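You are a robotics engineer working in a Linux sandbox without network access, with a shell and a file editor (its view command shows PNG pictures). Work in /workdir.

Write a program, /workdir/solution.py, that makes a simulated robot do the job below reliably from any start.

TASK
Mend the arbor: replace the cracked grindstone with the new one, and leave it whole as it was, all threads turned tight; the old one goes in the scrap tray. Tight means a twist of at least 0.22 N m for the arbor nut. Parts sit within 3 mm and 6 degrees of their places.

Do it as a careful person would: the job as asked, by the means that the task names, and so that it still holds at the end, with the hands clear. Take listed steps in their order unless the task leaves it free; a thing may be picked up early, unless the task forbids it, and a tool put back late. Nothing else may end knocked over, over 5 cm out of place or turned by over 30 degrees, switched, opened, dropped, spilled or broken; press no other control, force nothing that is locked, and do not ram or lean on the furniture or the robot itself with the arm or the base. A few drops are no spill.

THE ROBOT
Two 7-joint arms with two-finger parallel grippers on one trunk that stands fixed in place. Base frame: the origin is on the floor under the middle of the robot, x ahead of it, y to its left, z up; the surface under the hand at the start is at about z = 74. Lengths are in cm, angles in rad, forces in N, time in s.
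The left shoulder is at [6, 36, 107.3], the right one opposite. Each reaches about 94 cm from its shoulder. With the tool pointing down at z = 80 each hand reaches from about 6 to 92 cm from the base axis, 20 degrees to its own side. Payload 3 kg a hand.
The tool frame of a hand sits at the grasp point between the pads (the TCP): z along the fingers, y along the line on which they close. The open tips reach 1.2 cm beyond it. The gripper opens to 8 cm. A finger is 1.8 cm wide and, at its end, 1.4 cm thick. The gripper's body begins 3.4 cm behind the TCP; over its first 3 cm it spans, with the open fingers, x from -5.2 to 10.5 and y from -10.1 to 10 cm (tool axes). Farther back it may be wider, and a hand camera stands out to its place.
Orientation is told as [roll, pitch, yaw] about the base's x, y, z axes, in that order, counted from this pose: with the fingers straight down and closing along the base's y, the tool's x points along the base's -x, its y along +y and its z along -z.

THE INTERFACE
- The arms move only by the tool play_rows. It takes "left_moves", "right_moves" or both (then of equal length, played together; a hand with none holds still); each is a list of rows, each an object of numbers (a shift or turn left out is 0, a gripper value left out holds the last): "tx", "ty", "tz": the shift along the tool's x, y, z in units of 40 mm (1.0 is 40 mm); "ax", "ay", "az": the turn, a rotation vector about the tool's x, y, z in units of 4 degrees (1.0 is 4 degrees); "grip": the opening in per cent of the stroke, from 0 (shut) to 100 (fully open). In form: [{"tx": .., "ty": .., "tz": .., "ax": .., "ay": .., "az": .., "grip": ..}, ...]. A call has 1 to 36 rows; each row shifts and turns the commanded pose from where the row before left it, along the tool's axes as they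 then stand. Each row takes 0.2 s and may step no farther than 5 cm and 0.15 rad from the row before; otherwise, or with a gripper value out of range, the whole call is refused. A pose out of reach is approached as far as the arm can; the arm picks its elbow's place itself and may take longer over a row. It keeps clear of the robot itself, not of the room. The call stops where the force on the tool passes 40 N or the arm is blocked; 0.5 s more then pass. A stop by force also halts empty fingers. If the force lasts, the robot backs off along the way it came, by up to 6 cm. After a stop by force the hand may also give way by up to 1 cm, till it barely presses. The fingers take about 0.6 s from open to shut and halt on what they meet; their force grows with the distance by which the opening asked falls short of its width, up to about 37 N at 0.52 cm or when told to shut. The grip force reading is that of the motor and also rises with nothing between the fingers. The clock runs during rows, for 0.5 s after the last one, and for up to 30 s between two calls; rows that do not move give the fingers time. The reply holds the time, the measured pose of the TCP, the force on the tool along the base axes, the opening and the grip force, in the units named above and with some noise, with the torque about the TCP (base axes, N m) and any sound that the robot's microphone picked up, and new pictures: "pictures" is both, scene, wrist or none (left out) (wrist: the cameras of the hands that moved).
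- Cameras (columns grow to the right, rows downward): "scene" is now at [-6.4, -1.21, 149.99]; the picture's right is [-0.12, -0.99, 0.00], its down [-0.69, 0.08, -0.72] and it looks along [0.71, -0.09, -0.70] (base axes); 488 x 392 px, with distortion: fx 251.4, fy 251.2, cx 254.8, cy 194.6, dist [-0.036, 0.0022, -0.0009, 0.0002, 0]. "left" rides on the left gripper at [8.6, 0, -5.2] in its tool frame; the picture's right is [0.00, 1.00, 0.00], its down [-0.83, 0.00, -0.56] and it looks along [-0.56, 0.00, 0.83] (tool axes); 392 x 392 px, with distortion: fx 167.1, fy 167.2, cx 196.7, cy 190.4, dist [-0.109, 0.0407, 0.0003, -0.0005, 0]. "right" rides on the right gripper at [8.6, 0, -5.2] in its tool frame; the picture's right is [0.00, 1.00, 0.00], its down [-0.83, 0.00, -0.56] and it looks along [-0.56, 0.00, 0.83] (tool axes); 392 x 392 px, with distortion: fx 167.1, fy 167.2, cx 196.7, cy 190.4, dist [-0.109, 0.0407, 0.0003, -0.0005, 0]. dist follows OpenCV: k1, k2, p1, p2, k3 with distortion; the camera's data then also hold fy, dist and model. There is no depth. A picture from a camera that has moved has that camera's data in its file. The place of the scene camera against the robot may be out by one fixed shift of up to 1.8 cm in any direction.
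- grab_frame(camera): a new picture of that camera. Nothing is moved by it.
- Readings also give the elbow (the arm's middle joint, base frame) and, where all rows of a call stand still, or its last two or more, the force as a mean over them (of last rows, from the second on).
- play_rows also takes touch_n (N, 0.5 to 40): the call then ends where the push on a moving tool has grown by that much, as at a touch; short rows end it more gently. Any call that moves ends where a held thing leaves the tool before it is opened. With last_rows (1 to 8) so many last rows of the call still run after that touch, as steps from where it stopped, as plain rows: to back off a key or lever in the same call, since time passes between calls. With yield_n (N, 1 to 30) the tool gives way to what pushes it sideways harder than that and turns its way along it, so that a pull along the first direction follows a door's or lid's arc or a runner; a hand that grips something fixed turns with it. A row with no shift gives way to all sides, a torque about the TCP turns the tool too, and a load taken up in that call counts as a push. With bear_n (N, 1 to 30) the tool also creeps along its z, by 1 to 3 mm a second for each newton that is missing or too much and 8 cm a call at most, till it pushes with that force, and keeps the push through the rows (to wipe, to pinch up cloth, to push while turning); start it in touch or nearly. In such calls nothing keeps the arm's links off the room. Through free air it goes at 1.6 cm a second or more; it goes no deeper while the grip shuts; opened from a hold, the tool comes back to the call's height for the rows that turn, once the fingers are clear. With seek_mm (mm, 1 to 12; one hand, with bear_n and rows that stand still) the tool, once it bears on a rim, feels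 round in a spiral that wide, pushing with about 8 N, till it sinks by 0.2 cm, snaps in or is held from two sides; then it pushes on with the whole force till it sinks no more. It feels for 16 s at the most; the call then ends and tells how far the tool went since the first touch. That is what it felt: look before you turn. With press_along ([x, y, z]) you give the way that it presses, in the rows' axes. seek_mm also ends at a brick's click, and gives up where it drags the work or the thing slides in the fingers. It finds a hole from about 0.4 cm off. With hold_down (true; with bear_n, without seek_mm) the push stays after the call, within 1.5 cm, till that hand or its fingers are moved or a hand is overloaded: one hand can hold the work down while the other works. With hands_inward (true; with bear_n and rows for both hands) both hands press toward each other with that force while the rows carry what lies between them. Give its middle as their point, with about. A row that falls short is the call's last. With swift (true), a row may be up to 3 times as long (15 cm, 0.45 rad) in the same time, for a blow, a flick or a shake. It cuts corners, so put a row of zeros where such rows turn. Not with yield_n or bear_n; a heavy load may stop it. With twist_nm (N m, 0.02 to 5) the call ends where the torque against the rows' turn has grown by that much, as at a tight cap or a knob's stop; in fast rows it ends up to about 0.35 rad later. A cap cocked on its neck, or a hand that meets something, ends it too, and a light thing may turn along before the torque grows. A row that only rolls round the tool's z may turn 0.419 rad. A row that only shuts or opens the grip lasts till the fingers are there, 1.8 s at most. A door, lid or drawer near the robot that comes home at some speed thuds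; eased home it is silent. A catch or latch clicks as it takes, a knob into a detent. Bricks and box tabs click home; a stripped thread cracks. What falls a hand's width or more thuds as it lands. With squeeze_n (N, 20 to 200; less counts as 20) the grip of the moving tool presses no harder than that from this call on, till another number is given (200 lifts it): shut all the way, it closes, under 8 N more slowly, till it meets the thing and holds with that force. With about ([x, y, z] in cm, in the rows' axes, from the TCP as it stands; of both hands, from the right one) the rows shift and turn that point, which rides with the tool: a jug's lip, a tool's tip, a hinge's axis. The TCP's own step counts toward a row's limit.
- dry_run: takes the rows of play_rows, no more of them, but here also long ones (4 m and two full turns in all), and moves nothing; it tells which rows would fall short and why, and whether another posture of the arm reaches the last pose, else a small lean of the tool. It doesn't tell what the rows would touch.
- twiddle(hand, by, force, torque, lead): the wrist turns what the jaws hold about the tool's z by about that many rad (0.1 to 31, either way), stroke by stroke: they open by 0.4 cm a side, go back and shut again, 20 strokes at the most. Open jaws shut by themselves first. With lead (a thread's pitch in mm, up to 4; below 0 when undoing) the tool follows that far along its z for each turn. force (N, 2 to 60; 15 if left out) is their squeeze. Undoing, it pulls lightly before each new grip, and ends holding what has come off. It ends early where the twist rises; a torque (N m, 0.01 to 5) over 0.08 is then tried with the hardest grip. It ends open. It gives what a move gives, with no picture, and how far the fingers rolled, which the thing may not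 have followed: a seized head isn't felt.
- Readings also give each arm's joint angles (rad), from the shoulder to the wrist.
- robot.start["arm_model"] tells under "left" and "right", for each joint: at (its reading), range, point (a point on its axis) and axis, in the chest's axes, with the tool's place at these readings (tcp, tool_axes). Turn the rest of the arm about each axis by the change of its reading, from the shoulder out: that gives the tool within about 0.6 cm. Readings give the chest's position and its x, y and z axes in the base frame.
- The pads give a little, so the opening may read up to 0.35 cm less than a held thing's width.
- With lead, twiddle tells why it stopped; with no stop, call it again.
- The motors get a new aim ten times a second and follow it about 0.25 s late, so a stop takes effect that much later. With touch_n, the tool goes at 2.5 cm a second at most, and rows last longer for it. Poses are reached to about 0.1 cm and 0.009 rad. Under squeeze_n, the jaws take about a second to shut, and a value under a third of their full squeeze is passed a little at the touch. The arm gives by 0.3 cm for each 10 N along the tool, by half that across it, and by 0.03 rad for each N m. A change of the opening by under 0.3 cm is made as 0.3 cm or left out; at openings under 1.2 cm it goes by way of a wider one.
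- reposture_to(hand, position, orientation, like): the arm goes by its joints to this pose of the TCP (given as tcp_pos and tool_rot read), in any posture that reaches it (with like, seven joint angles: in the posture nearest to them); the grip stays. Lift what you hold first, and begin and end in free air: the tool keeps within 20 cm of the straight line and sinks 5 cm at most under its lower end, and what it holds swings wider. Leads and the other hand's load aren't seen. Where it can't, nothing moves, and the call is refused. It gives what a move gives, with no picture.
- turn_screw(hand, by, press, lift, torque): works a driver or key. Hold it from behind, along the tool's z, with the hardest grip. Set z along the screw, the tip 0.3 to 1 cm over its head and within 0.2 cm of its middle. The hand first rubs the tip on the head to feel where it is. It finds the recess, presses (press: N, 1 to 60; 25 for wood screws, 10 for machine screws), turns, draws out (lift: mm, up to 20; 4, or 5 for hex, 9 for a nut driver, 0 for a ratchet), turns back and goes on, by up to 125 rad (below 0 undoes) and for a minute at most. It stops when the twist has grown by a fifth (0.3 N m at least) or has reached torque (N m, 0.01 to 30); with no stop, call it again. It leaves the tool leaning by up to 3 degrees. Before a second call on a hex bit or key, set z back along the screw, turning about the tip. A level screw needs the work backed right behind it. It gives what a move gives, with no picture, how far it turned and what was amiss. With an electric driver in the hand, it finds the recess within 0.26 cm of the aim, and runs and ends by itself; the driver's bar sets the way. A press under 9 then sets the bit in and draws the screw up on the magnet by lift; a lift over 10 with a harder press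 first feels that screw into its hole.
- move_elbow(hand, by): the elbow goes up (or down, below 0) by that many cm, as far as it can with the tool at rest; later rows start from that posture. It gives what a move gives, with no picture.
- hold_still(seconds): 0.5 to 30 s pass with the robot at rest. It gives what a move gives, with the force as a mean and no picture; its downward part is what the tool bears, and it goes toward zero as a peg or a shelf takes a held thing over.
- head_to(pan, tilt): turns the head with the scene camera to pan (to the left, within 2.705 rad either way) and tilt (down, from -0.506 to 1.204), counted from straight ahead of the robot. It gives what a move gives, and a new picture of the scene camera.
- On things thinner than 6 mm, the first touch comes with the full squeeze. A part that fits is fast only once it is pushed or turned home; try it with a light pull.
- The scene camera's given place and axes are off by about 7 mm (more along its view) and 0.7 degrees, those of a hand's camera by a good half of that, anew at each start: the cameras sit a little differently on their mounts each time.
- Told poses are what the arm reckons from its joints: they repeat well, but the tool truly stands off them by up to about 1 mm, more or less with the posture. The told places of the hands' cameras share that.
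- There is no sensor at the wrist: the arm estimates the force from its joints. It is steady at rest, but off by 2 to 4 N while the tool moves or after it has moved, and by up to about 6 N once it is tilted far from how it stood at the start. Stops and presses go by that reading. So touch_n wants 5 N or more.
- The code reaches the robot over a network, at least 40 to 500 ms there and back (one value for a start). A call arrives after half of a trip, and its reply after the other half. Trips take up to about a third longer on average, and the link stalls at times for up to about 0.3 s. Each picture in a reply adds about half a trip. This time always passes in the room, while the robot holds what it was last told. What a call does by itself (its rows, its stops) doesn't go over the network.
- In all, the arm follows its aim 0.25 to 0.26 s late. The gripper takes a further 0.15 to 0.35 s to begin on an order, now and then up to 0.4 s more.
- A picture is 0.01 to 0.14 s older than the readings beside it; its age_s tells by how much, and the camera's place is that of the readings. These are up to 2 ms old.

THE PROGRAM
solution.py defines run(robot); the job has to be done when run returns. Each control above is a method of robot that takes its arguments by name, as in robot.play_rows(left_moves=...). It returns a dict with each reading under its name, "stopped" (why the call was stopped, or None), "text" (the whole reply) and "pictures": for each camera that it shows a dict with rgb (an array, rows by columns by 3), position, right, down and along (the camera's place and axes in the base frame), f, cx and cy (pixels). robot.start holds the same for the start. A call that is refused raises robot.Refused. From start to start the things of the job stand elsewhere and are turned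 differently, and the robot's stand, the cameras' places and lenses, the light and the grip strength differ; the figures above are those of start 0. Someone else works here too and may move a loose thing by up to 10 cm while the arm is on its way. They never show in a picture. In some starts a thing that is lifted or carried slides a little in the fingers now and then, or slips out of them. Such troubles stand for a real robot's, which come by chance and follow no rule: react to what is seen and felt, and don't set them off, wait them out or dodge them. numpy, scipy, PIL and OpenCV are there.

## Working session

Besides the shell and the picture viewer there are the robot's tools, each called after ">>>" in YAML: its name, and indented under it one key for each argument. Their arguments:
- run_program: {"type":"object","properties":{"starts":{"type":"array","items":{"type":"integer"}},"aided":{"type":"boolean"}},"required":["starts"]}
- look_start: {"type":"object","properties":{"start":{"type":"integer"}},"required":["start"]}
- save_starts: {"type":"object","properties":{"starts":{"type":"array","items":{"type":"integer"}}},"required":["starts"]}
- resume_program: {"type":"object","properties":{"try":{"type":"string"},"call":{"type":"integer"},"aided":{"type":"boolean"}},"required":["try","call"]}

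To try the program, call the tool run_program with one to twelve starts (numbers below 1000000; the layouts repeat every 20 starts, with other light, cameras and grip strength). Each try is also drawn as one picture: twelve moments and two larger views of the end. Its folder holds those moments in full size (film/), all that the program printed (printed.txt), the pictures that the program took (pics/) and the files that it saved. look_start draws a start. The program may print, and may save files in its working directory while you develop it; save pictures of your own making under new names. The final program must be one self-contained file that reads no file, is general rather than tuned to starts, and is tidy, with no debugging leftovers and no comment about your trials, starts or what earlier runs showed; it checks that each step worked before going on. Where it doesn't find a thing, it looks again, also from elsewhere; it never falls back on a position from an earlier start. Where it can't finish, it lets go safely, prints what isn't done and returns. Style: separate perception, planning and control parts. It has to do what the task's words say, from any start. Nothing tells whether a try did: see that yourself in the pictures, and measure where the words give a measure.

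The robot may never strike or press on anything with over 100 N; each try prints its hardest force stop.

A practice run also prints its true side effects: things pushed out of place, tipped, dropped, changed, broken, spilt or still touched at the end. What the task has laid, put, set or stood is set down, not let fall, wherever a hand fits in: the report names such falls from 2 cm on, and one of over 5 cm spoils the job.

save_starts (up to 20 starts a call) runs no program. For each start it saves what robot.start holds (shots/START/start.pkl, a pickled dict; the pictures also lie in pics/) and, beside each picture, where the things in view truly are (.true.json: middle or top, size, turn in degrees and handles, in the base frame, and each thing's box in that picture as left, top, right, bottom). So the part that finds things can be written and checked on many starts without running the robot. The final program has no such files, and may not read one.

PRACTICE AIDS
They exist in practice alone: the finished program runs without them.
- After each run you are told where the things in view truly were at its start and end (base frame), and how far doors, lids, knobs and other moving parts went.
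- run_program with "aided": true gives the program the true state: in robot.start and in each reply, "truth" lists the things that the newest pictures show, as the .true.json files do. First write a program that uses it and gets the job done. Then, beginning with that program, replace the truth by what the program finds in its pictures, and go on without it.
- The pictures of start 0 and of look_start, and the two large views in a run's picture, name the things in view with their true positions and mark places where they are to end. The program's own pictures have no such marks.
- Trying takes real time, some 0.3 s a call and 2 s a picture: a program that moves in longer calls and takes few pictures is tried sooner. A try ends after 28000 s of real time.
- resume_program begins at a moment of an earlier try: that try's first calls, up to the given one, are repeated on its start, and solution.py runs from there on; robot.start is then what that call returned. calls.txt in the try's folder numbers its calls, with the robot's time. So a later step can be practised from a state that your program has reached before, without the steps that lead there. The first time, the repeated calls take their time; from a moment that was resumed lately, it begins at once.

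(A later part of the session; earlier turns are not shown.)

```bash
cd /workdir && ls && wc -l src/*.py && cat src/a_head.py && cat src/c_plan.py
```

```text
__pycache__
build.sh
dev
notes.txt
pics
runs
shots
solution.py
src
start0
view
   77 src/a_head.py
  281 src/b_percept.py
  200 src/c_plan.py
  171 src/d_arm.py
  438 src/e_job.py
 1167 total
"""Replace the cracked grindstone on the arbor with the new one.

The right hand unscrews the nut, parks nut, sleeve and flange on the bench, lays the cracked stone in the
scrap tray, stacks the new stone, flange and sleeve on the shaft and turns the nut tight. The left hand helps
where the tray is out of the right hand's reach. Lengths are in cm, angles in rad, places in the base frame.
"""
from contextlib import suppress
from dataclasses import dataclass
from functools import partial
from itertools import chain, islice, product

import cv2
import numpy as np
from scipy import ndimage, optimize
from scipy.spatial.transform import Rotation


# ======================================================================================================
# The things of the job
# ======================================================================================================

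@dataclass(frozen=True)
class Part:
    """A ring that sits on the arbor's shaft."""
    name: str
    radius: float
    height: float
    seat: float           # z of its underside on the assembled arbor
    grip: float           # height of the TCP over its underside while it is held
    face: tuple           # rings on its face: radius, colour, least and most log brightness over the ground's
    label: float = 0.0    # radius of the paper label on its face
    least_outline: float = 0.45     # edge strength below which a sighting is not believed

    @property
    def colour(self):
        return self.face[0][1]

    @property
    def size(self):
        """Radius of the least ball round it."""
        return np.hypot(self.radius, self.height / 2)

    def half_depth(self, tilt):
        """Height of its middle over its lowest point."""
        return self.radius * np.sin(tilt) + self.height / 2 * np.cos(tilt)


BENCH_Z = 74.0
NUT = Part('arbor nut', 1.7, 1.5, BENCH_Z + 11.7, 1.4, ((1.15, 'brass', -0.5, 9), (0.2, 'any', -9, 0.0)))
SLEEVE = Part('spacer sleeve', 1.1, 1.4, BENCH_Z + 10.3, 1.4, ((0.85, 'grey', -1.6, 0.35), (0.2, 'any', -9, -1.0)))
FLANGE = Part('steel flange', 1.9, 0.9, BENCH_Z + 9.4, 1.4, ((1.3, 'grey', -0.3, 9), (0.2, 'any', -9, -0.2)))
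OLD_STONE = Part('cracked grindstone', 2.8, 2.5, BENCH_Z + 6.9, 2.7,
                 ((2.4, 'grey', -1.0, 0.5), (1.3, 'blue', -1.0, 0.3), (0.2, 'any', -9, -0.4)), 1.95, 0.3)
NEW_STONE = Part('new grindstone', 2.8, 2.5, BENCH_Z + 6.9, 2.7,
                 ((2.4, 'grey', 0.4, 9), (1.3, 'blue', 0.1, 9)), 1.95)

BORE_RADIUS = 0.6
SHAFT_TIP_Z = BENCH_Z + 12.6
THREAD_PITCH = 0.15
ARBOR_PROFILE = ((2.5, 2.5), (1.9, 6.9), (0.5, 12.6))    # radius and height of cone, lower flange and shaft
PLATE_REACH, PLATE_HEIGHT = 7.5, 1.1
TRAY_SIZE, TRAY_HEIGHT, TRAY_FLOOR_Z = (13.0, 12.0), 3.0, BENCH_Z + 0.4
UP = np.array([0.0, 0.0, 1.0])


def at(xy, z):
    return np.array([xy[0], xy[1], z], float)


def distance(a, b):
    """Distance between two places as seen from above."""
    return float(np.hypot(a[0] - b[0], a[1] - b[1]))


def tool_axes(yaw, lean=0.0, roll=0.0):
    """Tool axes as columns; with all angles zero the fingers point down and close along y."""
    return Rotation.from_euler('xyz', [roll, -lean, yaw]).as_matrix() @ np.diag([-1.0, 1.0, -1.0])


# ======================================================================================================
# Planning
# ======================================================================================================

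SHOULDER = {'left': (6.0, 36.0), 'right': (6.0, -36.0)}
REACH = 78.5                    # from the shoulder, seen from above, with the fingers pointing down
REST = {'left': (42.0, 55.0), 'right': (50.0, -34.0)}
LANE = {'left': (-4.0, np.inf), 'right': (-np.inf, 28.0)}     # y between which a hand clears the other one at rest
WRIST_HEIGHT = 20.7             # of the wrist over the TCP
WRIST_RANGE = (-1.85, 2.4)      # yaw of the hand against the bearing of its arm
YAWS = np.arange(-2.4, 2.81, 0.1)
SURVEY_Z = BENCH_Z + 31         # the hand is above everything on the bench
TRAVEL_Z = SHAFT_TIP_Z + 4.5    # a held part clears the arbor
MOST_LEAN = 0.42                # farther, the hand's camera would touch the bench
WALL_MARGIN = 4.0               # a window frame may stand out from a wall

# Boxes of the hand in tool axes: middle x and y, half length and width, height of the underside over the TCP.
HAND_BOXES = ((0.0, 0.0, 2.3, 10.3, 3.4),      # body
              (-3.9, 0.0, 1.3, 1.9, 4.5),      # back of the body
              (9.3, 0.0, 2.0, 2.0, 4.8),       # camera
              (5.2, 0.0, 2.8, 1.5, 7.0),       # camera bracket
              (0.0, 0.0, 4.4, 4.4, 11.0))      # wrist


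@dataclass
class Stance:
    """A pose of the hand with the opening of its fingers, and the least gap to its surroundings there."""
    tcp: np.ndarray
    yaw: float
    lean: float
    opening: float
    room: float


def bearing(side, xy):
    return float(np.arctan2(xy[1] - SHOULDER[side][1], xy[0] - SHOULDER[side][0]))


def within_reach(side, xy, margin=0.0):
    in_lane = (LANE[side][0] + margin <= xy[1]) & (xy[1] <= LANE[side][1] - margin)
    return in_lane & (np.hypot(xy[0] - SHOULDER[side][0], xy[1] - SHOULDER[side][1]) <= REACH - margin)


def into_reach(side, xy, margin=0.0, least=0.0):
    """The place nearest to xy that the arm reaches with this margin, at least that far from the shoulder."""
    arm = np.array([xy[0], np.clip(xy[1], LANE[side][0] + margin, LANE[side][1] - margin)]) - SHOULDER[side]
    length = np.linalg.norm(arm)
    return SHOULDER[side] + arm * np.clip(length, least, REACH - margin) / length


def along_tool(tcp, yaw, lean, z):
    """The point at that height on the line along which the fingers point."""
    way = tool_axes(yaw, lean)[:, 2]
    return tcp + way * (z - tcp[2]) / way[2]


def reaches(side, tcp, yaw, lean):
    wrist = tcp - WRIST_HEIGHT * tool_axes(yaw, lean)[:, 2]
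    return within_reach(side, wrist, -0.5) and WRIST_RANGE[0] < yaw - bearing(side, wrist) < WRIST_RANGE[1]


def opening_for(part):
    return 2 * part.radius + 1.8


def flattest_lean(stance, axis):
    """The lean at which a part that was gripped in this stance, with its axis that way, lies most nearly flat."""
    held_axis = tool_axes(stance.yaw, stance.lean).T @ axis
    return max((0.0, stance.lean, -MOST_LEAN), key=lambda lean: min(abs(tool_axes(0, lean)[2] @ held_axis), 0.95))


class BenchMap:
    """What stands on the bench round the arbor; chooses free spots and stances of the hand."""
    CELL = 0.5

    def __init__(self, axis, views, tray, loose, mounted):
        self.axis, self.tray, self.loose, self.mounted = axis, tray, loose, mounted
        self.x, self.y = np.meshgrid(axis[0] + np.arange(-32, 32, self.CELL),
                                     axis[1] + np.arange(-56, 50, self.CELL), indexing='ij')
        self.cells = np.stack([self.x, self.y, np.full_like(self.x, BENCH_Z)], axis=-1)
        bare = np.any([view.shows('bench', self.cells) > 0.5 for view in views], axis=0)
        bare = ndimage.binary_opening(ndimage.binary_closing(bare), iterations=2)
        for part, place in loose.items():
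            bare |= self._distance(place) < part.radius + 1.5
        plate = ~bare & (self._distance(axis) < PLATE_REACH)
        self.bare = bare | (tray.rim_distance(self.x, self.y) < 2.5) & ~plate
        self.known = self.bare | plate
        self.fixed = np.where(plate, PLATE_HEIGHT, self._unknown_heights(self.known))
        for radius, height in ARBOR_PROFILE:
            self.fixed[self._distance(axis) <= radius] = height

    def _distance(self, xy):
        return np.hypot(self.x - xy[0], self.y - xy[1])

    def _unknown_heights(self, known):
        """What hides the bench is taken to rise steeply from its near edge; beside the bench is wall."""
        last_known = np.maximum.accumulate(np.where(known, self.x, -np.inf), axis=0)
        heights = np.where(known, 0.0, np.minimum(2.0 + 2.0 * (self.x - last_known), 40.0))
        heights[np.isinf(last_known)] = 0.0
        wall = known.sum(axis=0) * self.CELL < 10.0
        heights[:, ndimage.binary_dilation(wall, iterations=round(WALL_MARGIN / self.CELL))] = 40.0
        return heights

    def occupy(self, xy, radius):
        """Note that something stands where the bench was taken to be bare."""
        self.fixed[self._distance(xy) <= radius] += 2.0

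    def on_ground(self, xy):
        return at(xy, TRAY_FLOOR_Z if self.tray.rim_distance(*xy[:2]) < 0 else BENCH_Z)

    def _heights(self):
        heights = self.fixed.copy()
        heights[np.abs(self.tray.rim_distance(self.x, self.y) + 0.25) < 0.5] = TRAY_HEIGHT
        tops = [(place, part.radius, place[2] + part.height) for part, place in self.loose.items()]
        tops += [(self.axis, part.radius, part.seat + part.height) for part in self.mounted]
        for place, radius, top in tops:
            inside = self._distance(place) <= radius
            heights[inside] = np.maximum(heights[inside], top - BENCH_Z)
        return heights

    def _obstacles(self, near):
        """Points on and in the things round a place."""
        heights = self._heights()
        return np.concatenate([np.stack([self.x, self.y, BENCH_Z + np.minimum(heights, top)], axis=-1)
                               [(heights > bottom) & (self._distance(near) < 16)]
                               for bottom, top in ((0, 3), (3, 7), (7, 10), (10, 16), (16, 40))])

    @staticmethod
    def _room(obstacles, tcp, yaw, lean, opening):
        """The least gap between the obstacles and the hand, with all that its fingers sweep as they shut."""
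        x, y, z = ((obstacles - tcp) @ tool_axes(yaw, lean)).T
        fingers = (0.0, 0.0, 0.9, opening / 2 + 1.4, -1.2), (0.0, 0.0, 0.9, opening / 2 + 2.6, 1.2)
        gaps = []
        for middle_x, middle_y, half_x, half_y, underside in (*HAND_BOXES, *fingers):
            apart = np.stack([np.abs(x - middle_x) - half_x, np.abs(y - middle_y) - half_y, underside + z])
            gaps.append(np.linalg.norm(np.maximum(apart, 0), axis=0) + np.minimum(apart.max(axis=0), 0))
        return float(np.min(gaps, initial=np.inf))

    def stance(self, side, place, opening, yaws=YAWS, lean=0.0, offset=0.0):
        """The stance nearest to straight ahead that leaves the hand ample room, or else the most; None if too far."""
        obstacles = self._obstacles(place)
        poses = [(place - offset * tool_axes(yaw)[:, 0], float(yaw), lean) for yaw in yaws]
        stances = [Stance(*pose, opening, self._room(obstacles, *pose, opening))
                   for pose in poses if reaches(side, *pose) and reaches(side, along_tool(*pose, TRAVEL_Z), *pose[1:])]
        return max(stances, default=None,
                   key=lambda stance: min(stance.room, 2.0) - 0.2 * abs(stance.yaw) - 0.05 * stance.yaw ** 4)

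    def grip(self, side, part, middle, axis):
        """A stance for gripping the part as it lies: the plainest way that leaves room, else the roomiest."""
        tilt, azimuth = np.arccos(min(abs(axis[2]), 1.0)), np.arctan2(axis[1], axis[0])
        askew, on_rim = np.abs(np.sin(YAWS - azimuth)), tilt > 1.1
        across_rim = 2 * part.radius + 1.4, YAWS[askew * np.sin(tilt) < 0.16]
        by_faces = part.height + 1.8, YAWS[(askew > 0.98) & on_rim]
        leans = (MOST_LEAN, 0.0, -MOST_LEAN) if on_rim else (0.0, MOST_LEAN, -MOST_LEAN)
        lowest, stances = middle[2] - part.half_depth(tilt), []
        for rise, offset, (opening, yaws), lean in product((0.0, 0.4 * part.height), (0.0, 0.6, -0.6, 1.1, -1.1),
                                                           (across_rim, by_faces), leans):
            height = rise + max(part.half_depth(tilt) + 0.3, 1.4 + 0.6 * abs(lean))
            stance = self.stance(side, at(middle, lowest + height), opening, yaws, lean, offset)
            if stance and stance.room > 0.2:
                return stance
            stances += [stance] if stance else []
        return max(stances, key=lambda stance: stance.room, default=None)

    def place_to_turn(self, side, here, there, first, last):
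        """Where, on its way, the hand has room to turn from one yaw and lean to another."""
        def room(xy):
            tcp = at(xy, TRAVEL_Z)
            obstacles = self._obstacles(tcp)
            return min(1.5, *(self._room(obstacles, tcp, yaw, lean, 8.0) if reaches(side, tcp, yaw, lean) else -np.inf
                              for yaw, lean in np.linspace(first, last, 7)))

        on_the_way = np.linspace(here[:2], there[:2], 11)[1:-1]
        return max((here, there, self.axis - (12, 0), self.axis - (12, 18), *on_the_way), key=room)

    def _passing_room(self):
        """For a part laid on each cell, how clear the ways between the arbor and the things stay of the others."""
        x, y = np.linspace(self.axis[0], self.x, 16), np.linspace(self.axis[1], self.y, 16)
        gaps = [self.tray.rim_distance(x, y)]
        for part, place in self.loose.items():
            gaps.append(np.hypot(x - place[0], y - place[1]) - part.radius)
            gaps.append([self._distance(point) - part.radius for point in np.linspace(self.axis, place[:2], 16)])
        return np.min(gaps, axis=(0, 1))

    def free_spot(self, part, sides, near):
        """A bare spot for the part, well away from edges and other things, that these arms reach."""
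        heights = self._heights()
        room = ndimage.distance_transform_edt(np.pad(self.bare & (heights == 0), 1))[1:-1, 1:-1] * self.CELL
        headroom = ndimage.distance_transform_edt(heights < 4.0) * self.CELL
        inland = ndimage.distance_transform_edt(ndimage.binary_fill_holes(self.bare)) * self.CELL
        score = (np.minimum(room - part.radius, 5.5) + 0.5 * np.minimum(headroom, 13.0)
                 + 0.4 * np.minimum(inland, 12.0) + 0.4 * np.clip(self._passing_room(), 0.0, 4.0)
                 - 0.06 * self._distance(near))
        for side in sides:
            score[~within_reach(side, (self.x, self.y), margin=5.0)] = -np.inf
        score[room < part.radius + 2.0] = -np.inf
        best = np.unravel_index(np.argmax(score), score.shape)
        return at((self.x[best], self.y[best]), BENCH_Z) if np.isfinite(score[best]) else None
```

```bash
cd /workdir && cat src/d_arm.py
```

```text
# ======================================================================================================
# Control: one arm
# ======================================================================================================

class Trouble(Exception):
    """The job cannot go on."""


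class OutOfReach(Trouble):
    """The arm does not get to a place."""


class Slipped(Exception):
    """The part has left the fingers."""


class Arm:
    """Moves a hand to absolute poses by keeping track of the pose that was last commanded."""
    SQUEEZE = 60.0
    LEG = 20.0                  # longest level move before the elbow is looked after

    def __init__(self, robot, side):
        self.robot, self.side = robot, side
        self.reading = robot.start
        self.holding = None
        self.mount = None
        self._aim_at_measured()

    def _read(self, key):
        return np.array(self.reading[f'{self.side}_{key}'], float)

    @property
    def position(self):
        return self._read('tcp_pos')

    @property
    def axes(self):
        roll, pitch, yaw = self._read('tool_rot')
        return tool_axes(yaw, -pitch, roll)

    @property
    def gap(self):
        return float(self._read('finger_gap'))

    @property
    def squeezes(self):
        """Whether the fingers press on something between them."""
        return self.gap > 0.4 and self._read('grasp_force') > 12.0

    def _aim_at_measured(self):
        _, pitch, self.yaw = self._read('tool_rot')
        self.aim, self.aim_axes, self.lean = self.position, self.axes, -pitch

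    def _take_reading(self, reading):
        self.reading = reading
        if self.holding and (not self.squeezes or 'left the tool' in (reading['stopped'] or '')):
            self.holding = None
            self._aim_at_measured()
            raise Slipped

    def _play(self, rows, **options):
        """Play rows and tell whether they were stopped."""
        self._take_reading(self.robot.play_rows(**{f'{self.side}_moves': rows}, **options))
        stopped = bool(self.reading['stopped'])
        if stopped or 'bear_n' in options:
            self._aim_at_measured()
        return stopped

    def move(self, position=None, yaw=None, lean=None, step=3.0, turn=0.12, **options):
        """Go straight to a pose; what is left out stays. Tells whether the move was stopped."""
        start = np.array([*self.aim, self.yaw, self.lean])
        end = np.array([*(self.aim if position is None else position),
                        self.yaw if yaw is None else yaw, self.lean if lean is None else lean])
        count = int(np.ceil(max(np.linalg.norm((end - start)[:3]) / step,
                                np.linalg.norm((end - start)[3:]) / turn, 1)))
        path = np.linspace(start, end, count + 1)[1:]
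        for stretch in np.array_split(path, -(-count // 36)):
            rows = []
            for pose in stretch:
                axes = tool_axes(*pose[3:])
                shift = self.aim_axes.T @ (pose[:3] - self.aim) / 4
                swing = Rotation.from_matrix(self.aim_axes.T @ axes).as_rotvec(degrees=True) / 4
                rows.append(dict(zip(('tx', 'ty', 'tz', 'ax', 'ay', 'az'), map(float, (*shift, *swing)))))
                self.aim, self.aim_axes, (self.yaw, self.lean) = pose[:3], axes, pose[3:]
            if self._play(rows, **options):
                return True
        return False

    def go(self, position, yaw=None, lean=None, within=0.2, **options):
        """Move through free air, and make sure that the hand gets there."""
        yaw, lean = self.yaw if yaw is None else yaw, self.lean if lean is None else lean
        for _ in range(3):
            if self.move(position, yaw, lean, **options):
                raise Trouble(f'the {self.side} arm met something on its way')
            if np.linalg.norm(self.position - position) < within and np.abs(self.axes - self.aim_axes).max() < 0.015:
                return
            self._aim_at_measured()
        if np.linalg.norm(self.position - position) > 1.0:
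            raise Trouble(f'the {self.side} arm does not reach {np.round(position, 1)}')

    def _at_height(self, z):
        return along_tool(self.aim, self.yaw, self.lean, z)

    def rise(self, z, step=2.0):
        if z > self.aim[2] + 0.2:
            self.go(self._at_height(z), step=step)

    def travel(self, xy, z, yaw, lean, turning_place):
        """Go up, across and down to a pose, turning the hand at that place on the way."""
        self.rise(TRAVEL_Z)
        level = max(z, self.aim[2])
        if level > self.aim[2] + 0.2:
            self._cross(self.aim, level)
        if abs(yaw - self.yaw) + abs(lean - self.lean) > 0.02:
            self._cross(turning_place, level)
            self.go(self.aim, yaw, lean)
        self._cross(xy, level)
        if np.linalg.norm(self.aim - at(xy, z)) > 0.02:
            self.go(at(xy, z))

    def _cross(self, xy, z):
        """Go to a place leg by leg; high up, where the arm reaches less far, only as near to it as it gets."""
        end = at(into_reach(self.side, xy, 3.0) if z > TRAVEL_Z + 6 else xy, z)
        legs = int(np.ceil(np.linalg.norm(end - self.aim) / self.LEG))
        for waypoint in np.linspace(self.aim, end, legs + 1)[1:]:
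            self.go(waypoint, step=4.0 if self.holding else 2.0)
            self._tuck_elbow()

    def _tuck_elbow(self):
        """Keep the elbow from drifting outward: the first and third joints share the arm's bearing."""
        joints, aim, yaw = self._read('joint angles'), self.aim, self.yaw
        ahead = bearing(self.side, aim)
        if abs(joints[0] - 0.4 * ahead) > 0.25 and abs(self.lean) < 0.02:
            joints[::2] = 0.4 * ahead, 0.6 * ahead, 0.0, ahead - yaw
            with suppress(self.robot.Refused):
                self._take_reading(self.robot.reposture_to(hand=self.side, position=aim.tolist(),
                                                           orientation=[0.0, 0.0, float(yaw)], like=joints.tolist()))
                self._aim_at_measured()
                self.go(aim, yaw, 0.0)

    def lower(self, z, overshoot=0.0):
        """Go down along the fingers to the first touch, expected at z; tells how far over z the hand then is."""
        if not (self.aim[2] > z + 1.5 and self.move(self._at_height(z + 1.0), step=0.5, touch_n=10.0)):
            self.move(self._at_height(z - overshoot), step=0.15, touch_n=7.0)
        return self.position[2] - z

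    def wait(self, seconds, **options):
        self._play([{}] * int(np.ceil(seconds / 0.2)), **options)

    def seek(self):
        """Feel round for the shaft with the held part, and push it down over it."""
        self.wait(0.6, bear_n=8.0, seek_mm=6.0)

    def open(self, width):
        self.holding = None
        self._play([{'grip': min(width / 8, 1.0) * 100}])

    def close_on(self, part, level=True):
        """Shut the fingers and tell whether they hold something as wide as the part, level or any way up."""
        for _ in range(3):
            if not self._play([{'grip': 0}], squeeze_n=self.SQUEEZE):
                break
        widths = [2 * part.radius] + ([] if level else [part.height])
        self.holding = part if self.squeezes and any(-0.5 < self.gap - width < 0.15 for width in widths) else None
        return self.holding is not None

    def look(self):
        self.wait(0.2, pictures='wrist')
        return View(self.reading['pictures'][self.side], self.mount)
```

```bash
cd /workdir && cat src/e_job.py
```

```text
# ======================================================================================================
# Control: the job
# ======================================================================================================

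# Where the hand looks from: for the arbor; round the arbor; round a part; over the nut (x, z and yaw).
LOOKOUTS = ((55, -12), (45, -25), (50, 5), (68, -15), (35, -10))
SURVEY_OFFSETS = ((-2, -18), (-8, 0), (-2, 14), (-6, 26), (-18, 12), (-18, -12), (6, -8), (6, 8))
INSPECTION_OFFSETS = ((1, 0), (2, -6), (7, 0), (2, 6), (-5, 0), (6, -11), (6, 11), (0, -11), (0, 11))
CALIBRATION_POSES = ((0, 4.0, 0.0), (0, 0, -1.0), (0, 0, 1.2), (-4, 0.5, 0.0), (3, 4.0, 0.0), (0, 0, 0.0))
LOOK_HEIGHT = 5.0                   # over the gripping pose, for a close look at a part

STROKE = (-1.0, 1.2)                # yaws between which the nut is turned
STROKE_RISE = THREAD_PITCH * (STROKE[1] - STROKE[0]) / (2 * np.pi)
NUT_OPENING = 2 * NUT.radius + 1.1
NUT_FREE_Z = SHAFT_TIP_Z - 0.15     # underside of the nut where it rests on the thread's start
FIRM_TWIST = 0.35                   # N m; well over the 0.22 that counts as tight
FINISHING_STROKES = 10
MOST_STROKES = 36
ATTEMPTS = 10


class Job:
    """What is known of the bench, and the steps that change it."""

    def __init__(self, robot):
        self.robot = robot
        self.right, self.left = Arm(robot, 'right'), Arm(robot, 'left')
        self.axis = self.map = None
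        self.nut_home = None        # where the camera first showed the nut's underside
        self.first_views = []
        self.mounted = {OLD_STONE, FLANGE, SLEEVE, NUT}
        self.loose = {}             # part -> middle of its underside
        self.nut_z = NUT.seat

    def steps(self):
        return [('find the arbor', self.locate_arbor),
                ('find the new grindstone and the scrap tray', self.survey),
                *((f'take off the {part.name}', partial(self.carry, self.right, part, self.park))
                  for part in (NUT, SLEEVE, FLANGE)),
                ('lay the cracked grindstone in the scrap tray', self.scrap),
                *((f'put on the {part.name}', partial(self.carry, self.right, part, self.put_on))
                  for part in (NEW_STONE, FLANGE, SLEEVE)),
                ('put on the arbor nut and turn it tight', partial(self.carry, self.right, NUT, self.screw_on)),
                ('see that the cracked grindstone is still in the scrap tray', self.scrap),
                ('take the hands away', partial(self.rest, self.right))]

    # ---- getting about ----

    def travel(self, arm, xy, z=TRAVEL_Z, yaw=0.0, lean=0.0):
        turn = (arm.yaw, arm.lean), (yaw, lean)
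        arm.travel(xy, z, yaw, lean, self.map.place_to_turn(arm.side, arm.aim, xy, *turn) if self.map else arm.aim)

    def hover(self, arm, stance):
        if stance is None:
            raise OutOfReach(f'a part or its place is out of the {arm.side} arm\'s reach')
        self.travel(arm, along_tool(stance.tcp, stance.yaw, stance.lean, TRAVEL_Z), TRAVEL_Z, stance.yaw, stance.lean)

    def rest(self, arm):
        self.travel(arm, REST[arm.side], SURVEY_Z + 5)

    # ---- looking ----

    def look_from(self, arm, xy):
        self.travel(arm, into_reach(arm.side, xy, 4.0, least=42.0), SURVEY_Z)
        return arm.look()

    def look_about(self, arm):
        """Views of the bench from one spot round the arbor after another."""
        for offset in SURVEY_OFFSETS:
            if arm is self.right or offset[1] >= 0:
                yield self.look_from(arm, self.axis + offset)

    def look(self, arm):
        """A view from where the hand is, which also keeps the tray's place up to date."""
        view = arm.look()
        self.map.tray = find_tray([view], self.map.tray.centre, 25, tolerance=0.5) or self.map.tray
        return view

    def look_at(self, arm, place):
        """Views of a place from close by, from one side after another."""
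        for offset in INSPECTION_OFFSETS:
            stance = self.map.stance(arm.side, at(into_reach(arm.side, place[:2] + offset, 1.0), TRAVEL_Z), 8.0)
            if stance.room > 1.5:
                self.hover(arm, stance)
                yield self.look(arm)

    def calibrate_on_nut(self, guess):
        """Calibrate the right hand's camera on the nut; gives the nut's place, or None if that failed."""
        arm = self.right
        views = [arm.look()]
        for dx, dz, yaw in CALIBRATION_POSES:
            arm.go(at(into_reach(arm.side, guess + (dx, 0), 1.0), TRAVEL_Z + dz), yaw)
            views.append(arm.look())
        arm.mount, place = calibrate(views, NUT, at(guess, NUT.seat)) or (None, None)
        return place

    def locate_arbor(self):
        guess = find_arbor([View(picture) for picture in self.robot.start['pictures'].values()])
        self.rest(self.left)
        for lookout in LOOKOUTS:
            if guess is None:
                guess = find_arbor([self.look_from(self.right, lookout)])
            if guess is not None:
                guess = find_arbor([self.look_from(self.right, guess - (5, 0))])
            self.nut_home = None if guess is None else self.calibrate_on_nut(guess)
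            if self.nut_home is not None:
                self.axis = self.nut_home[:2]
                return
            guess = None
        raise Trouble('the arbor is not to be seen')

    def survey(self):
        views = self.first_views
        for view in self.look_about(self.right):
            views.append(view)
            if len(views) >= 3:
                stone = find_part(views, NEW_STONE, at(self.axis, BENCH_Z), 45)
                tray = find_tray(views, self.axis, 55)
                if stone is not None and tray is not None:
                    self.loose[NEW_STONE] = stone
                    self.map = BenchMap(self.axis, views, tray, self.loose, self.mounted)
                    return
        raise Trouble('the new grindstone or the scrap tray is not to be seen')

    def relocate_tray(self, arm):
        for view in chain([arm.look()], self.look_about(arm)):
            tray = find_tray([view], self.map.tray.centre, 25)
            if tray:
                self.map.tray = tray
                return
        raise Trouble('the scrap tray is not to be seen')

    def search_for(self, arm, part):
        """Middle and axis of a part that has gone astray, however it lies."""
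        views, ruled_out = [], [(place, other.radius + 0.4) for other, place in self.loose.items()]
        for view in self.look_about(arm):
            views.append(view)
            if len(views) < 2:
                continue
            for blob in find_newcomers(views, self.first_views, part, self.map.cells, self.map.known):
                if all(distance(blob, place) > radius for place, radius in ruled_out):
                    ruled_out.append((blob, 1.5))
                    pose = self.inspect(arm, part, blob)
                    if pose:
                        return pose
        raise Trouble(f'the {part.name} is not to be seen')

    def inspect(self, arm, part, place):
        """The part's pose, if it lies at that place."""
        views = list(islice(self.look_at(arm, place), 5))
        return fit_pose(views, part, place) if len(views) > 1 else None

    # ---- taking parts ----

    def carry(self, arm, part, deliver):
        """Take the part from wherever it is and deliver it; fetch it again if it slips."""
        for _ in range(ATTEMPTS):
            try:
                if not (part in self.mounted and self.lift_off(part)):
                    self.pick_up(arm, part)
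                if deliver(arm, part):
                    return
            except Slipped:
                print(f'The {part.name} slipped from the fingers and is fetched again.')
                arm.wait(2.0)
                arm.open(opening_for(part))
                self.loose.pop(part, None)
                if arm is self.right and distance(arm.position, self.axis) < 7.0:
                    self.mounted.add(part)
            except OutOfReach:
                if arm is self.left or arm.holding:
                    raise
                self.carry_with_left(part, partial(self.park, sides=('left', 'right')))
        raise Trouble(f'the {part.name} does not get to its place')

    def carry_with_left(self, part, deliver):
        self.rest(self.right)
        self.carry(self.left, part, deliver)
        self.rest(self.left)

    def lift_off(self, part):
        """Lift the part off the shaft; tells whether the fingers found it there."""
        arm = self.right
        self.travel(arm, self.axis)
        if part == NUT:
            found = self.unscrew()
        else:
            arm.open(opening_for(part))
            arm.lower(part.seat + part.grip)
            found = arm.close_on(part)
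        self.mounted.discard(part)
        if not found:
            arm.open(opening_for(part))
        arm.rise(TRAVEL_Z, step=0.7)
        return found

    def pick_up(self, arm, part):
        """Take the part from the bench, level in the upright hand."""
        missed, last_seen = [], None
        for _ in range(ATTEMPTS):
            place = self.loose.pop(part, None)
            if place is None:
                arm.rise(TRAVEL_Z)
                place = find_part([self.look(arm)], part, self.map.on_ground(arm.position), 14)
            if place is not None:
                last_seen = place = self.map.on_ground(place)
                stance = self.map.stance(arm.side, place + UP * part.grip, opening_for(part))
                if stance and stance.room > 0.2 and all(distance(place, other) > 1.0 for other in missed):
                    if self.take_level(arm, part, place, stance):
                        return
                    missed.append(place)
                    continue
            pose = None if last_seen is None else self.inspect(arm, part, last_seen)
            last_seen, axis = pose or self.search_for(arm, part)
            self.retrieve(arm, part, last_seen, axis)
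            missed.clear()
        raise Trouble(f'the fingers get no hold of the {part.name}')

    def take_level(self, arm, part, place, stance):
        """Look closely at a part that lies flat, and lift it; tells whether the fingers got hold of it."""
        self.hover(arm, stance)
        arm.open(stance.opening)
        arm.lower(stance.tcp[2] + LOOK_HEIGHT)
        seen = find_part([arm.look()], part, place, 1.5)
        if seen is None:
            return False
        arm.go(at(seen, arm.aim[2]), within=0.1)
        if not (arm.lower(stance.tcp[2]) < 0.5 and arm.close_on(part)):
            arm.open(stance.opening)
        arm.rise(TRAVEL_Z)
        return arm.holding is not None

    def retrieve(self, arm, part, middle, axis):
        """Grip a part that lies awkwardly as best the hand can, and lay it down in the open, flat if possible."""
        stance = self.map.grip(arm.side, part, middle, axis)
        if stance and stance.room < -1.2:
            raise Trouble(f'there is no room for the hand at the {part.name}')
        self.hover(arm, stance)
        arm.open(stance.opening)
        short_by = arm.lower(stance.tcp[2])
        if short_by > TRAY_HEIGHT + 0.3:
            raise Trouble(f'something keeps the hand from the {part.name}')
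        if short_by > 0.3:
            arm.move(arm.aim + 0.15 * UP)
        if not arm.close_on(part, level=False):
            arm.open(stance.opening)
            return
        arm.rise(TRAVEL_Z)
        spot, opening = self.find_room(arm, part, (arm.side,), self.axis), arm.gap + 1.4
        self.hover(arm, self.map.stance(arm.side, spot + 1.5 * UP, opening, lean=flattest_lean(stance, axis)))
        arm.lower(BENCH_Z + part.radius + 1.0, overshoot=part.radius)
        arm.open(opening)
        self.loose[part] = spot

    # ---- delivering parts ----

    def hover_with(self, arm, part, place):
        self.hover(arm, self.map.stance(arm.side, place + UP * part.grip, 2 * part.radius + 1.0))

    def find_room(self, arm, part, sides, near):
        """Take the held part over a bare spot of the bench that these arms reach; gives the spot."""
        for _ in range(ATTEMPTS):
            spot = self.map.free_spot(part, sides, near)
            if spot is None:
                break
            self.hover_with(arm, part, spot)
            if is_bare(arm.look(), spot, part.radius + 1.0):
                return spot
            self.map.occupy(spot, part.radius + 1.0)
        raise Trouble(f'there is no room on the bench for the {part.name}')

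    def lay(self, arm, part, place):
        """Lay the held part down on the place that the hand is over; tells whether nothing was in the way."""
        grip_z = place[2] + part.grip
        arm.go(at(place, grip_z + 4.0), step=1.5)
        if arm.lower(grip_z, overshoot=0.8) > 1.0:
            return False
        arm.open(2 * part.radius + 1.0)
        arm.rise(grip_z + LOOK_HEIGHT)
        seen = find_part([arm.look()], part, place, 4)
        self.loose[part] = place if seen is None else seen
        return True

    def park(self, arm, part, sides=('right',), near=None):
        """Lay the held part on a bare spot of the bench that these arms reach."""
        while True:
            spot = self.find_room(arm, part, sides, self.axis if near is None else near)
            if self.lay(arm, part, spot):
                return True
            self.map.occupy(spot, part.radius + 1.0)

    def lay_in_tray(self, arm, part):
        """Lay the held part in the tray or, if that is too far, where the other hand can take it."""
        for _ in range(ATTEMPTS):
            centre = self.map.tray.centre
            if not within_reach(arm.side, centre, -1.5):
                return self.park(arm, part, ('left', 'right'), centre)
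            place = at(into_reach(arm.side, centre), TRAY_FLOOR_Z)
            self.hover_with(arm, part, place)
            self.relocate_tray(arm)
            if distance(self.map.tray.centre, centre) < 0.7 and distance(arm.position, place) < 0.7:
                if self.lay(arm, part, place):
                    return True
        raise Trouble(f'the {part.name} does not go into the scrap tray')

    def is_scrapped(self):
        """Whether the cracked stone is seen to lie inside the tray."""
        for view in islice(self.look_at(self.right, self.map.tray.centre), 5):
            seen = find_part([view], OLD_STONE, at(self.map.tray.centre, TRAY_FLOOR_Z), 5)
            if seen is not None and self.map.tray.rim_distance(*seen[:2]) < 0.5 - OLD_STONE.radius:
                self.loose[OLD_STONE] = seen
                return True
        return False

    def scrap(self):
        for _ in range(ATTEMPTS):
            if OLD_STONE not in self.mounted and self.is_scrapped():
                return
            if OLD_STONE in self.mounted or within_reach('right', self.map.tray.centre, -1.5):
                self.carry(self.right, OLD_STONE, self.lay_in_tray)
            else:
                self.carry_with_left(OLD_STONE, self.lay_in_tray)
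        raise Trouble('neither hand gets the cracked grindstone into the scrap tray')

    def put_on(self, arm, part):
        """Slide the held part over the shaft; tells whether it went home, else it lies on the bench again."""
        grip_z = (NUT_FREE_Z if part == NUT else part.seat) + part.grip
        self.travel(arm, self.axis)
        arm.go(at(self.axis, SHAFT_TIP_Z + part.grip + 1.0), within=0.08)
        arm.move(at(self.axis, grip_z - 0.6), step=0.15, touch_n=8.0)
        if part == NUT or arm.position[2] > grip_z + 0.8:
            arm.move(arm.aim + 0.4 * UP)
            arm.seek()
        if arm.position[2] > grip_z + 0.8:
            arm.rise(TRAVEL_Z, step=0.7)
            self.park(arm, part)
            return False
        arm.open(opening_for(part))
        self.mounted.add(part)
        return True

    # ---- the nut ----

    def grip_nut(self, yaw):
        """Take hold of the nut at that yaw with the open fingers; tells whether it is there."""
        arm = self.right
        arm.move(at(self.axis, self.nut_z + NUT.grip), step=0.5, touch_n=10.0)
        arm.move(yaw=yaw, turn=0.3)
        if arm.close_on(NUT):
            return True
        arm.open(NUT_OPENING)
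        return arm.close_on(NUT)

    def unscrew(self):
        """Turn the nut till it comes off in the fingers; tells whether it was on the shaft."""
        arm = self.right
        for _ in range(MOST_STROKES):
            arm.open(NUT_OPENING)
            if not self.grip_nut(STROKE[0]):
                return False
            before = arm.position, arm.axes
            if arm.move(yaw=STROKE[1]):
                continue
            if self.nut_z < NUT.seat + 1.5 * STROKE_RISE:
                self.axis = felt_centre(before, (arm.position, arm.axes))
            self.nut_z = min(self.nut_z + STROKE_RISE, NUT_FREE_Z)
            if self.nut_z > NUT_FREE_Z - THREAD_PITCH:
                z = arm.position[2]
                arm.move(arm.aim + 0.5 * UP, step=0.1)
                if arm.position[2] > z + 0.3:
                    self.nut_z = NUT_FREE_Z
                    return True
                arm.move(arm.aim - 0.5 * UP, step=0.25)
        raise Trouble('the nut does not come off')

    def turn_nut_down(self, **limit):
        """One stroke on the nut; tells whether it ended at the limit."""
        arm = self.right
        if not self.grip_nut(STROKE[1]):
            raise Slipped
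        firm = arm.move(yaw=STROKE[0], **limit)
        arm.open(NUT_OPENING)
        self.nut_z = max(self.nut_z - THREAD_PITCH * (STROKE[1] - arm.yaw) / (2 * np.pi), NUT.seat)
        return firm

    def nut_is_home(self):
        self.travel(self.right, self.axis)
        seen, outline = fit_outline(self.right.look(), NUT, self.nut_home + 0.3 * UP, (0, 0, 0.7))
        self.nut_z = float(np.clip(seen[2], NUT.seat, NUT_FREE_Z))
        return outline > 0.3 and seen[2] < NUT.seat + THREAD_PITCH

    def screw_on(self, arm, nut):
        """Turn the nut on till it is firm twice running and is seen at its place, then pull it tight.

        A stopped stroke may swing back and ease the nut, so the last ones run on while the fingers slide round it.
        """
        if not self.put_on(arm, nut):
            return False
        firm_strokes = 0
        for _ in range(MOST_STROKES):
            firm_strokes = firm_strokes + 1 if self.turn_nut_down(twist_nm=FIRM_TWIST) else 0
            if firm_strokes >= 2 and self.nut_is_home():
                for _ in range(FINISHING_STROKES):
                    self.turn_nut_down()
                return True
        return False

    # ---- giving up ----

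    def let_go(self):
        """Lay down what a hand holds, and take the hands away, as far as that can be done."""
        for arm in (self.right, self.left):
            part = arm.holding
            with suppress(Trouble, Slipped, self.robot.Refused):
                if part and part not in self.mounted:
                    self.park(arm, part, (arm.side,), arm.position)
            with suppress(Trouble, Slipped, self.robot.Refused):
                if arm.holding and part not in self.mounted:
                    arm.lower(BENCH_Z + part.grip, overshoot=0.8)
                if arm.gap < 7.0:
                    arm.open(arm.gap + 1.2)
                arm.rise(TRAVEL_Z)


def run(robot):
    job = Job(robot)
    steps = job.steps()
    try:
        while steps:
            steps[0][1]()
            del steps[0]
    except (Trouble, Slipped, robot.Refused) as trouble:
        job.let_go()
        print(f'Stopped: {trouble}. Not done: ' + '; '.join(name for name, _ in steps) + '.')
    else:
        print('The arbor is mended.')
```

```bash
cd /workdir && ls runs | tail -20 && ls runs/054_start22 && cat dev/trace.py dev/inject.py dev/sum.sh build.sh
```

```text
049_start110
049_start111
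049_start112
049_start113
049_start114
049_start115
049_start116
049_start117
049_start118
049_start119
050_start114
051_start114
052_start114
053_start114
054_start21
054_start22
054_start28
054_start31
054_start36
054_start59
calls.txt
film
film.png
log.pkl
notes.txt
pics
printed.txt
solution.py


# ---- dev trace (logging only) ----
import pickle, sys, builtins, time, traceback
LOG=[]; _F=open('notes.txt','w'); np.set_printoptions(suppress=True,precision=2,linewidth=200)
CALLS=[0]
def note(*a): builtins.print(CALLS[0],*a,file=_F,flush=True)
def _short(x):
    if isinstance(x,Part): return x.name
    if isinstance(x,Arm): return x.side
    if isinstance(x,View): return 'view'
    if isinstance(x,(list,tuple)): return '['+','.join(_short(y) for y in x)+']'
    if isinstance(x,(float,np.floating)): return '%.2f'%x
    if isinstance(x,Tray): return 'Tray%s%s'%(x.centre,x.size)
    if isinstance(x,Stance): return 'Stance%s yaw %.1f lean %.2f open %.1f room %.1f'%(x.tcp,x.yaw,x.lean,x.opening,x.room)
    if callable(x): return 'fn'
    return str(x)
def _wrap(f,name,skip=0,enter=False):
    def g(*a,**k):
        if enter: note('>',name,*map(_short,a[skip:]))
        try: r=f(*a,**k)
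        except Exception as e:
            if isinstance(e,(Slipped,Trouble)) and not getattr(e,'told',0):
                e.told=1; note('!!',type(e).__name__,e,'in',name,[(A.side,A.position,A.gap,A.reading['stopped']) for A in (JOB.right,JOB.left)])
            raise
        if not enter: note('  ',name,*map(_short,a[skip:]),'->',_short(r))
        return r
    return g
for n in ('find_part','find_arbor','calibrate','is_bare','fit_pose'): globals()[n]=_wrap(globals()[n],n,1)
for n in ('carry','search_for','retrieve','screw_on','scrap','survey'): setattr(Job,n,_wrap(getattr(Job,n),n,1,True))
for n in ('hover','lift_off','take_level','lay','put_on','nut_is_home','is_scrapped'): setattr(Job,n,_wrap(getattr(Job,n),n,1))
for n in ('lower','seek'): setattr(Arm,n,_wrap(getattr(Arm,n),n,1))
find_newcomers=(lambda f:lambda *a:(lambda r:(note('   newcomers',r[:,:2].round(1).tolist()),r)[1])(f(*a)))(find_newcomers)
_de=optimize.differential_evolution
def de(*a,**k):
    r=_de(*a,**k); note('   de %.2f'%-r.fun,r.x); return r
optimize.differential_evolution=de
_look=Arm.look
def look(self):
    v=_look(self); q=dict(v.picture); q['rgb']=cv2.imencode('.png',q['rgb'])[1]; f=sys._getframe(1)
    LOG.append(dict(pic=q,truth=self.reading.get('truth'),tag=f.f_code.co_name,part=getattr(f.f_locals.get('part'),'name',None),side=self.side,tcp=self.position,axes=self.axes,gap=self.gap,holding=self.holding and self.holding.name,t=self.reading['t'],mount=self.mount,call=CALLS[0]))
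    return v
Arm.look=look
_take=Arm._take_reading
def take(self,r):
    CALLS[0]+=1
    if GR and sys._getframe(2).f_code.co_name=='move' and sys._getframe(3).f_code.co_name=='turn_nut_down': GR[-1]=(r['right_grasp_force'],r['right_moment'][2])
    if r['stopped'] and 'as much as was asked' not in r['stopped'] and 'torque grew' not in r['stopped']: note('   STOP',r['stopped'][:90],r[self.side+'_tcp_pos'])
    if 'heard' in r['text']: note('   ',[x for x in r['text'].split('\n') if 'heard' in x])
    ELBOW[0]=min(ELBOW[0],r['right_elbow'][1])
    h=self.holding
    try: _take(self,r)
    except Slipped as e:
        e.told=1; note('!! slip',h.name,self.position-at(JOB.axis,74),'gap',self.gap,[f.name for f in traceback.extract_stack()[-7:-2]]); raise
ELBOW=[0]
Arm._take_reading=take
_open=Arm.open
def open_(self,w):
    _open(self,w); n=sys._getframe(1).f_code.co_name
    if n=='put_on': note('   rel',self.position-at(JOB.axis,0),_nut(self))
Arm.open=open_
def _nut(A):
    return [(t['centre'][2],t['yaw']) for t in A.reading.get('truth') or [] if t['name']=='arbor nut']
_co=Arm.close_on
def co(self,part,level=True):
    r=_co(self,part,level)
    if not level or (not r): note('   close_on',part.name,level,'gap %.2f'%self.gap,'->',r)
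    return r
Arm.close_on=co
_tn=Job.turn_nut_down
def tn(self,**tw):
    GR.append([]); r=_tn(self,**tw); STROKES.append('%s%.1f'%('F' if r else '.',STROKE[1]-self.right.yaw)); return r
STROKES=[]; GR=[]
Job.turn_nut_down=tn
_fit=fit_outline
def fit_outline(*a):
    r=_fit(*a)
    if sys._getframe(1).f_code.co_name=='nut_is_home': note('   nut seen',r,_nut(JOB.right))
    return r
_init=Job.__init__
def init(self,robot):
    global JOB; JOB=self; _init(self,robot)
Job.__init__=init
_run=run
def run(robot):
    try: _run(robot)
    finally:
        note('strokes',*STROKES); note('END twist',*[g[1] for g in GR[-7:] if g],'grasp',GR[-1:] and GR[-1][:1]); note('END',JOB.right.reading['t'],'elbow',ELBOW,'cpu',time.process_time()); pickle.dump(dict(log=LOG,axis=JOB.axis),open('log.pkl','wb'))


# ---- dev: injected drops ----
import zlib
RNG=None; DROPS={}
def truth_of(A,name):
    return [(t['centre'],t['tilt']) for t in A.reading.get('truth') or [] if t['name']==name and not (name=='steel flange' and abs(t['centre'][2]-80.45)<0.12 and t['tilt']<1)]
_carry=Job.carry
def carry(self,arm,part,deliver):
    global RNG
    if RNG is None: RNG=np.random.default_rng(zlib.crc32(self.robot.start['pictures']['right']['rgb'].tobytes()))
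    left=[1 if arm is self.right else 0]
    def dropper(arm,part):
        if not left[0]: return deliver(arm,part)
        left[0]-=1
        u=RNG.random(); a=RNG.uniform(np.pi/2-0.3,3*np.pi/2+0.3); way=np.array([np.cos(a),np.sin(a)])
        if u<NEAR: xy=self.axis+way*RNG.uniform(0.8,7.5)
        else:
            way=self.map.tray.centre-self.axis; d=np.linalg.norm(way); xy=self.axis+way/d*(d-RNG.uniform(4,9))
        xy=into_reach('right',xy,1.0)
        self.travel(arm,xy)
        arm.holding=None; arm._play([{'grip':min(100,(2*part.radius+1.5)/8*100)}]); arm._play([{'grip':0}])
        note('## DROP',part.name,'at',xy-self.axis)
        raise Slipped
    r=_carry(self,arm,part,dropper)
    return r
Job.carry=carry
NEAR=0.75
_ret=Job.retrieve
def ret(self,arm,part,middle,axis):
    note('## truth',truth_of(arm,part.name),'rel',middle[:2]-self.axis,_short(self.map.grip(arm.side,part,middle,axis))); return _ret(self,arm,part,middle,axis)
Job.retrieve=ret
_sf=Job.search_for
def sf(self,arm,part):
    note('## truth',truth_of(arm,part.name)); return _sf(self,arm,part)
Job.search_for=sf
#!/bin/bash
# short digest of a batch: dev/sum.sh 030
cd /workdir; for d in runs/$1_*; do echo "== $d: $(cat $d/printed.txt | tail -1 | cut -c1-120)"; grep -E "##|!!|STOP|search_for|retrieve|fit_pose|strokes|END|False$|heard" $d/notes.txt | grep -v "hover\|seek ->\|it sank and bears\|left the tool; the commanded pose is now the \[" | sed 's/\(\.2\.2 \)\{3,\}/... /g' | cut -c1-${2:-150}; done
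#!/bin/bash
cd /workdir; cat src/[a-e]_*.py $1 > solution.py; python3 -m py_compile solution.py && wc -l solution.py
```

```bash
cd /workdir && grep -n -i "stop" runs/054_start22/notes.txt | grep -v "stopped None" | grep -i -E "force|block" | head -20; echo; grep -n -i -E "block" runs/054_start59/notes.txt | head
```

```text
121:327    STOP stopped in row 1 (right hand): the force on the tool passed its limit at 112 N (the readin [65.94, -15.43, 76.64]

132:345    STOP stopped in row 25 (right hand): the arm was blocked (forearm on something outside); the co [51.21, -29.44, 80.53]
```

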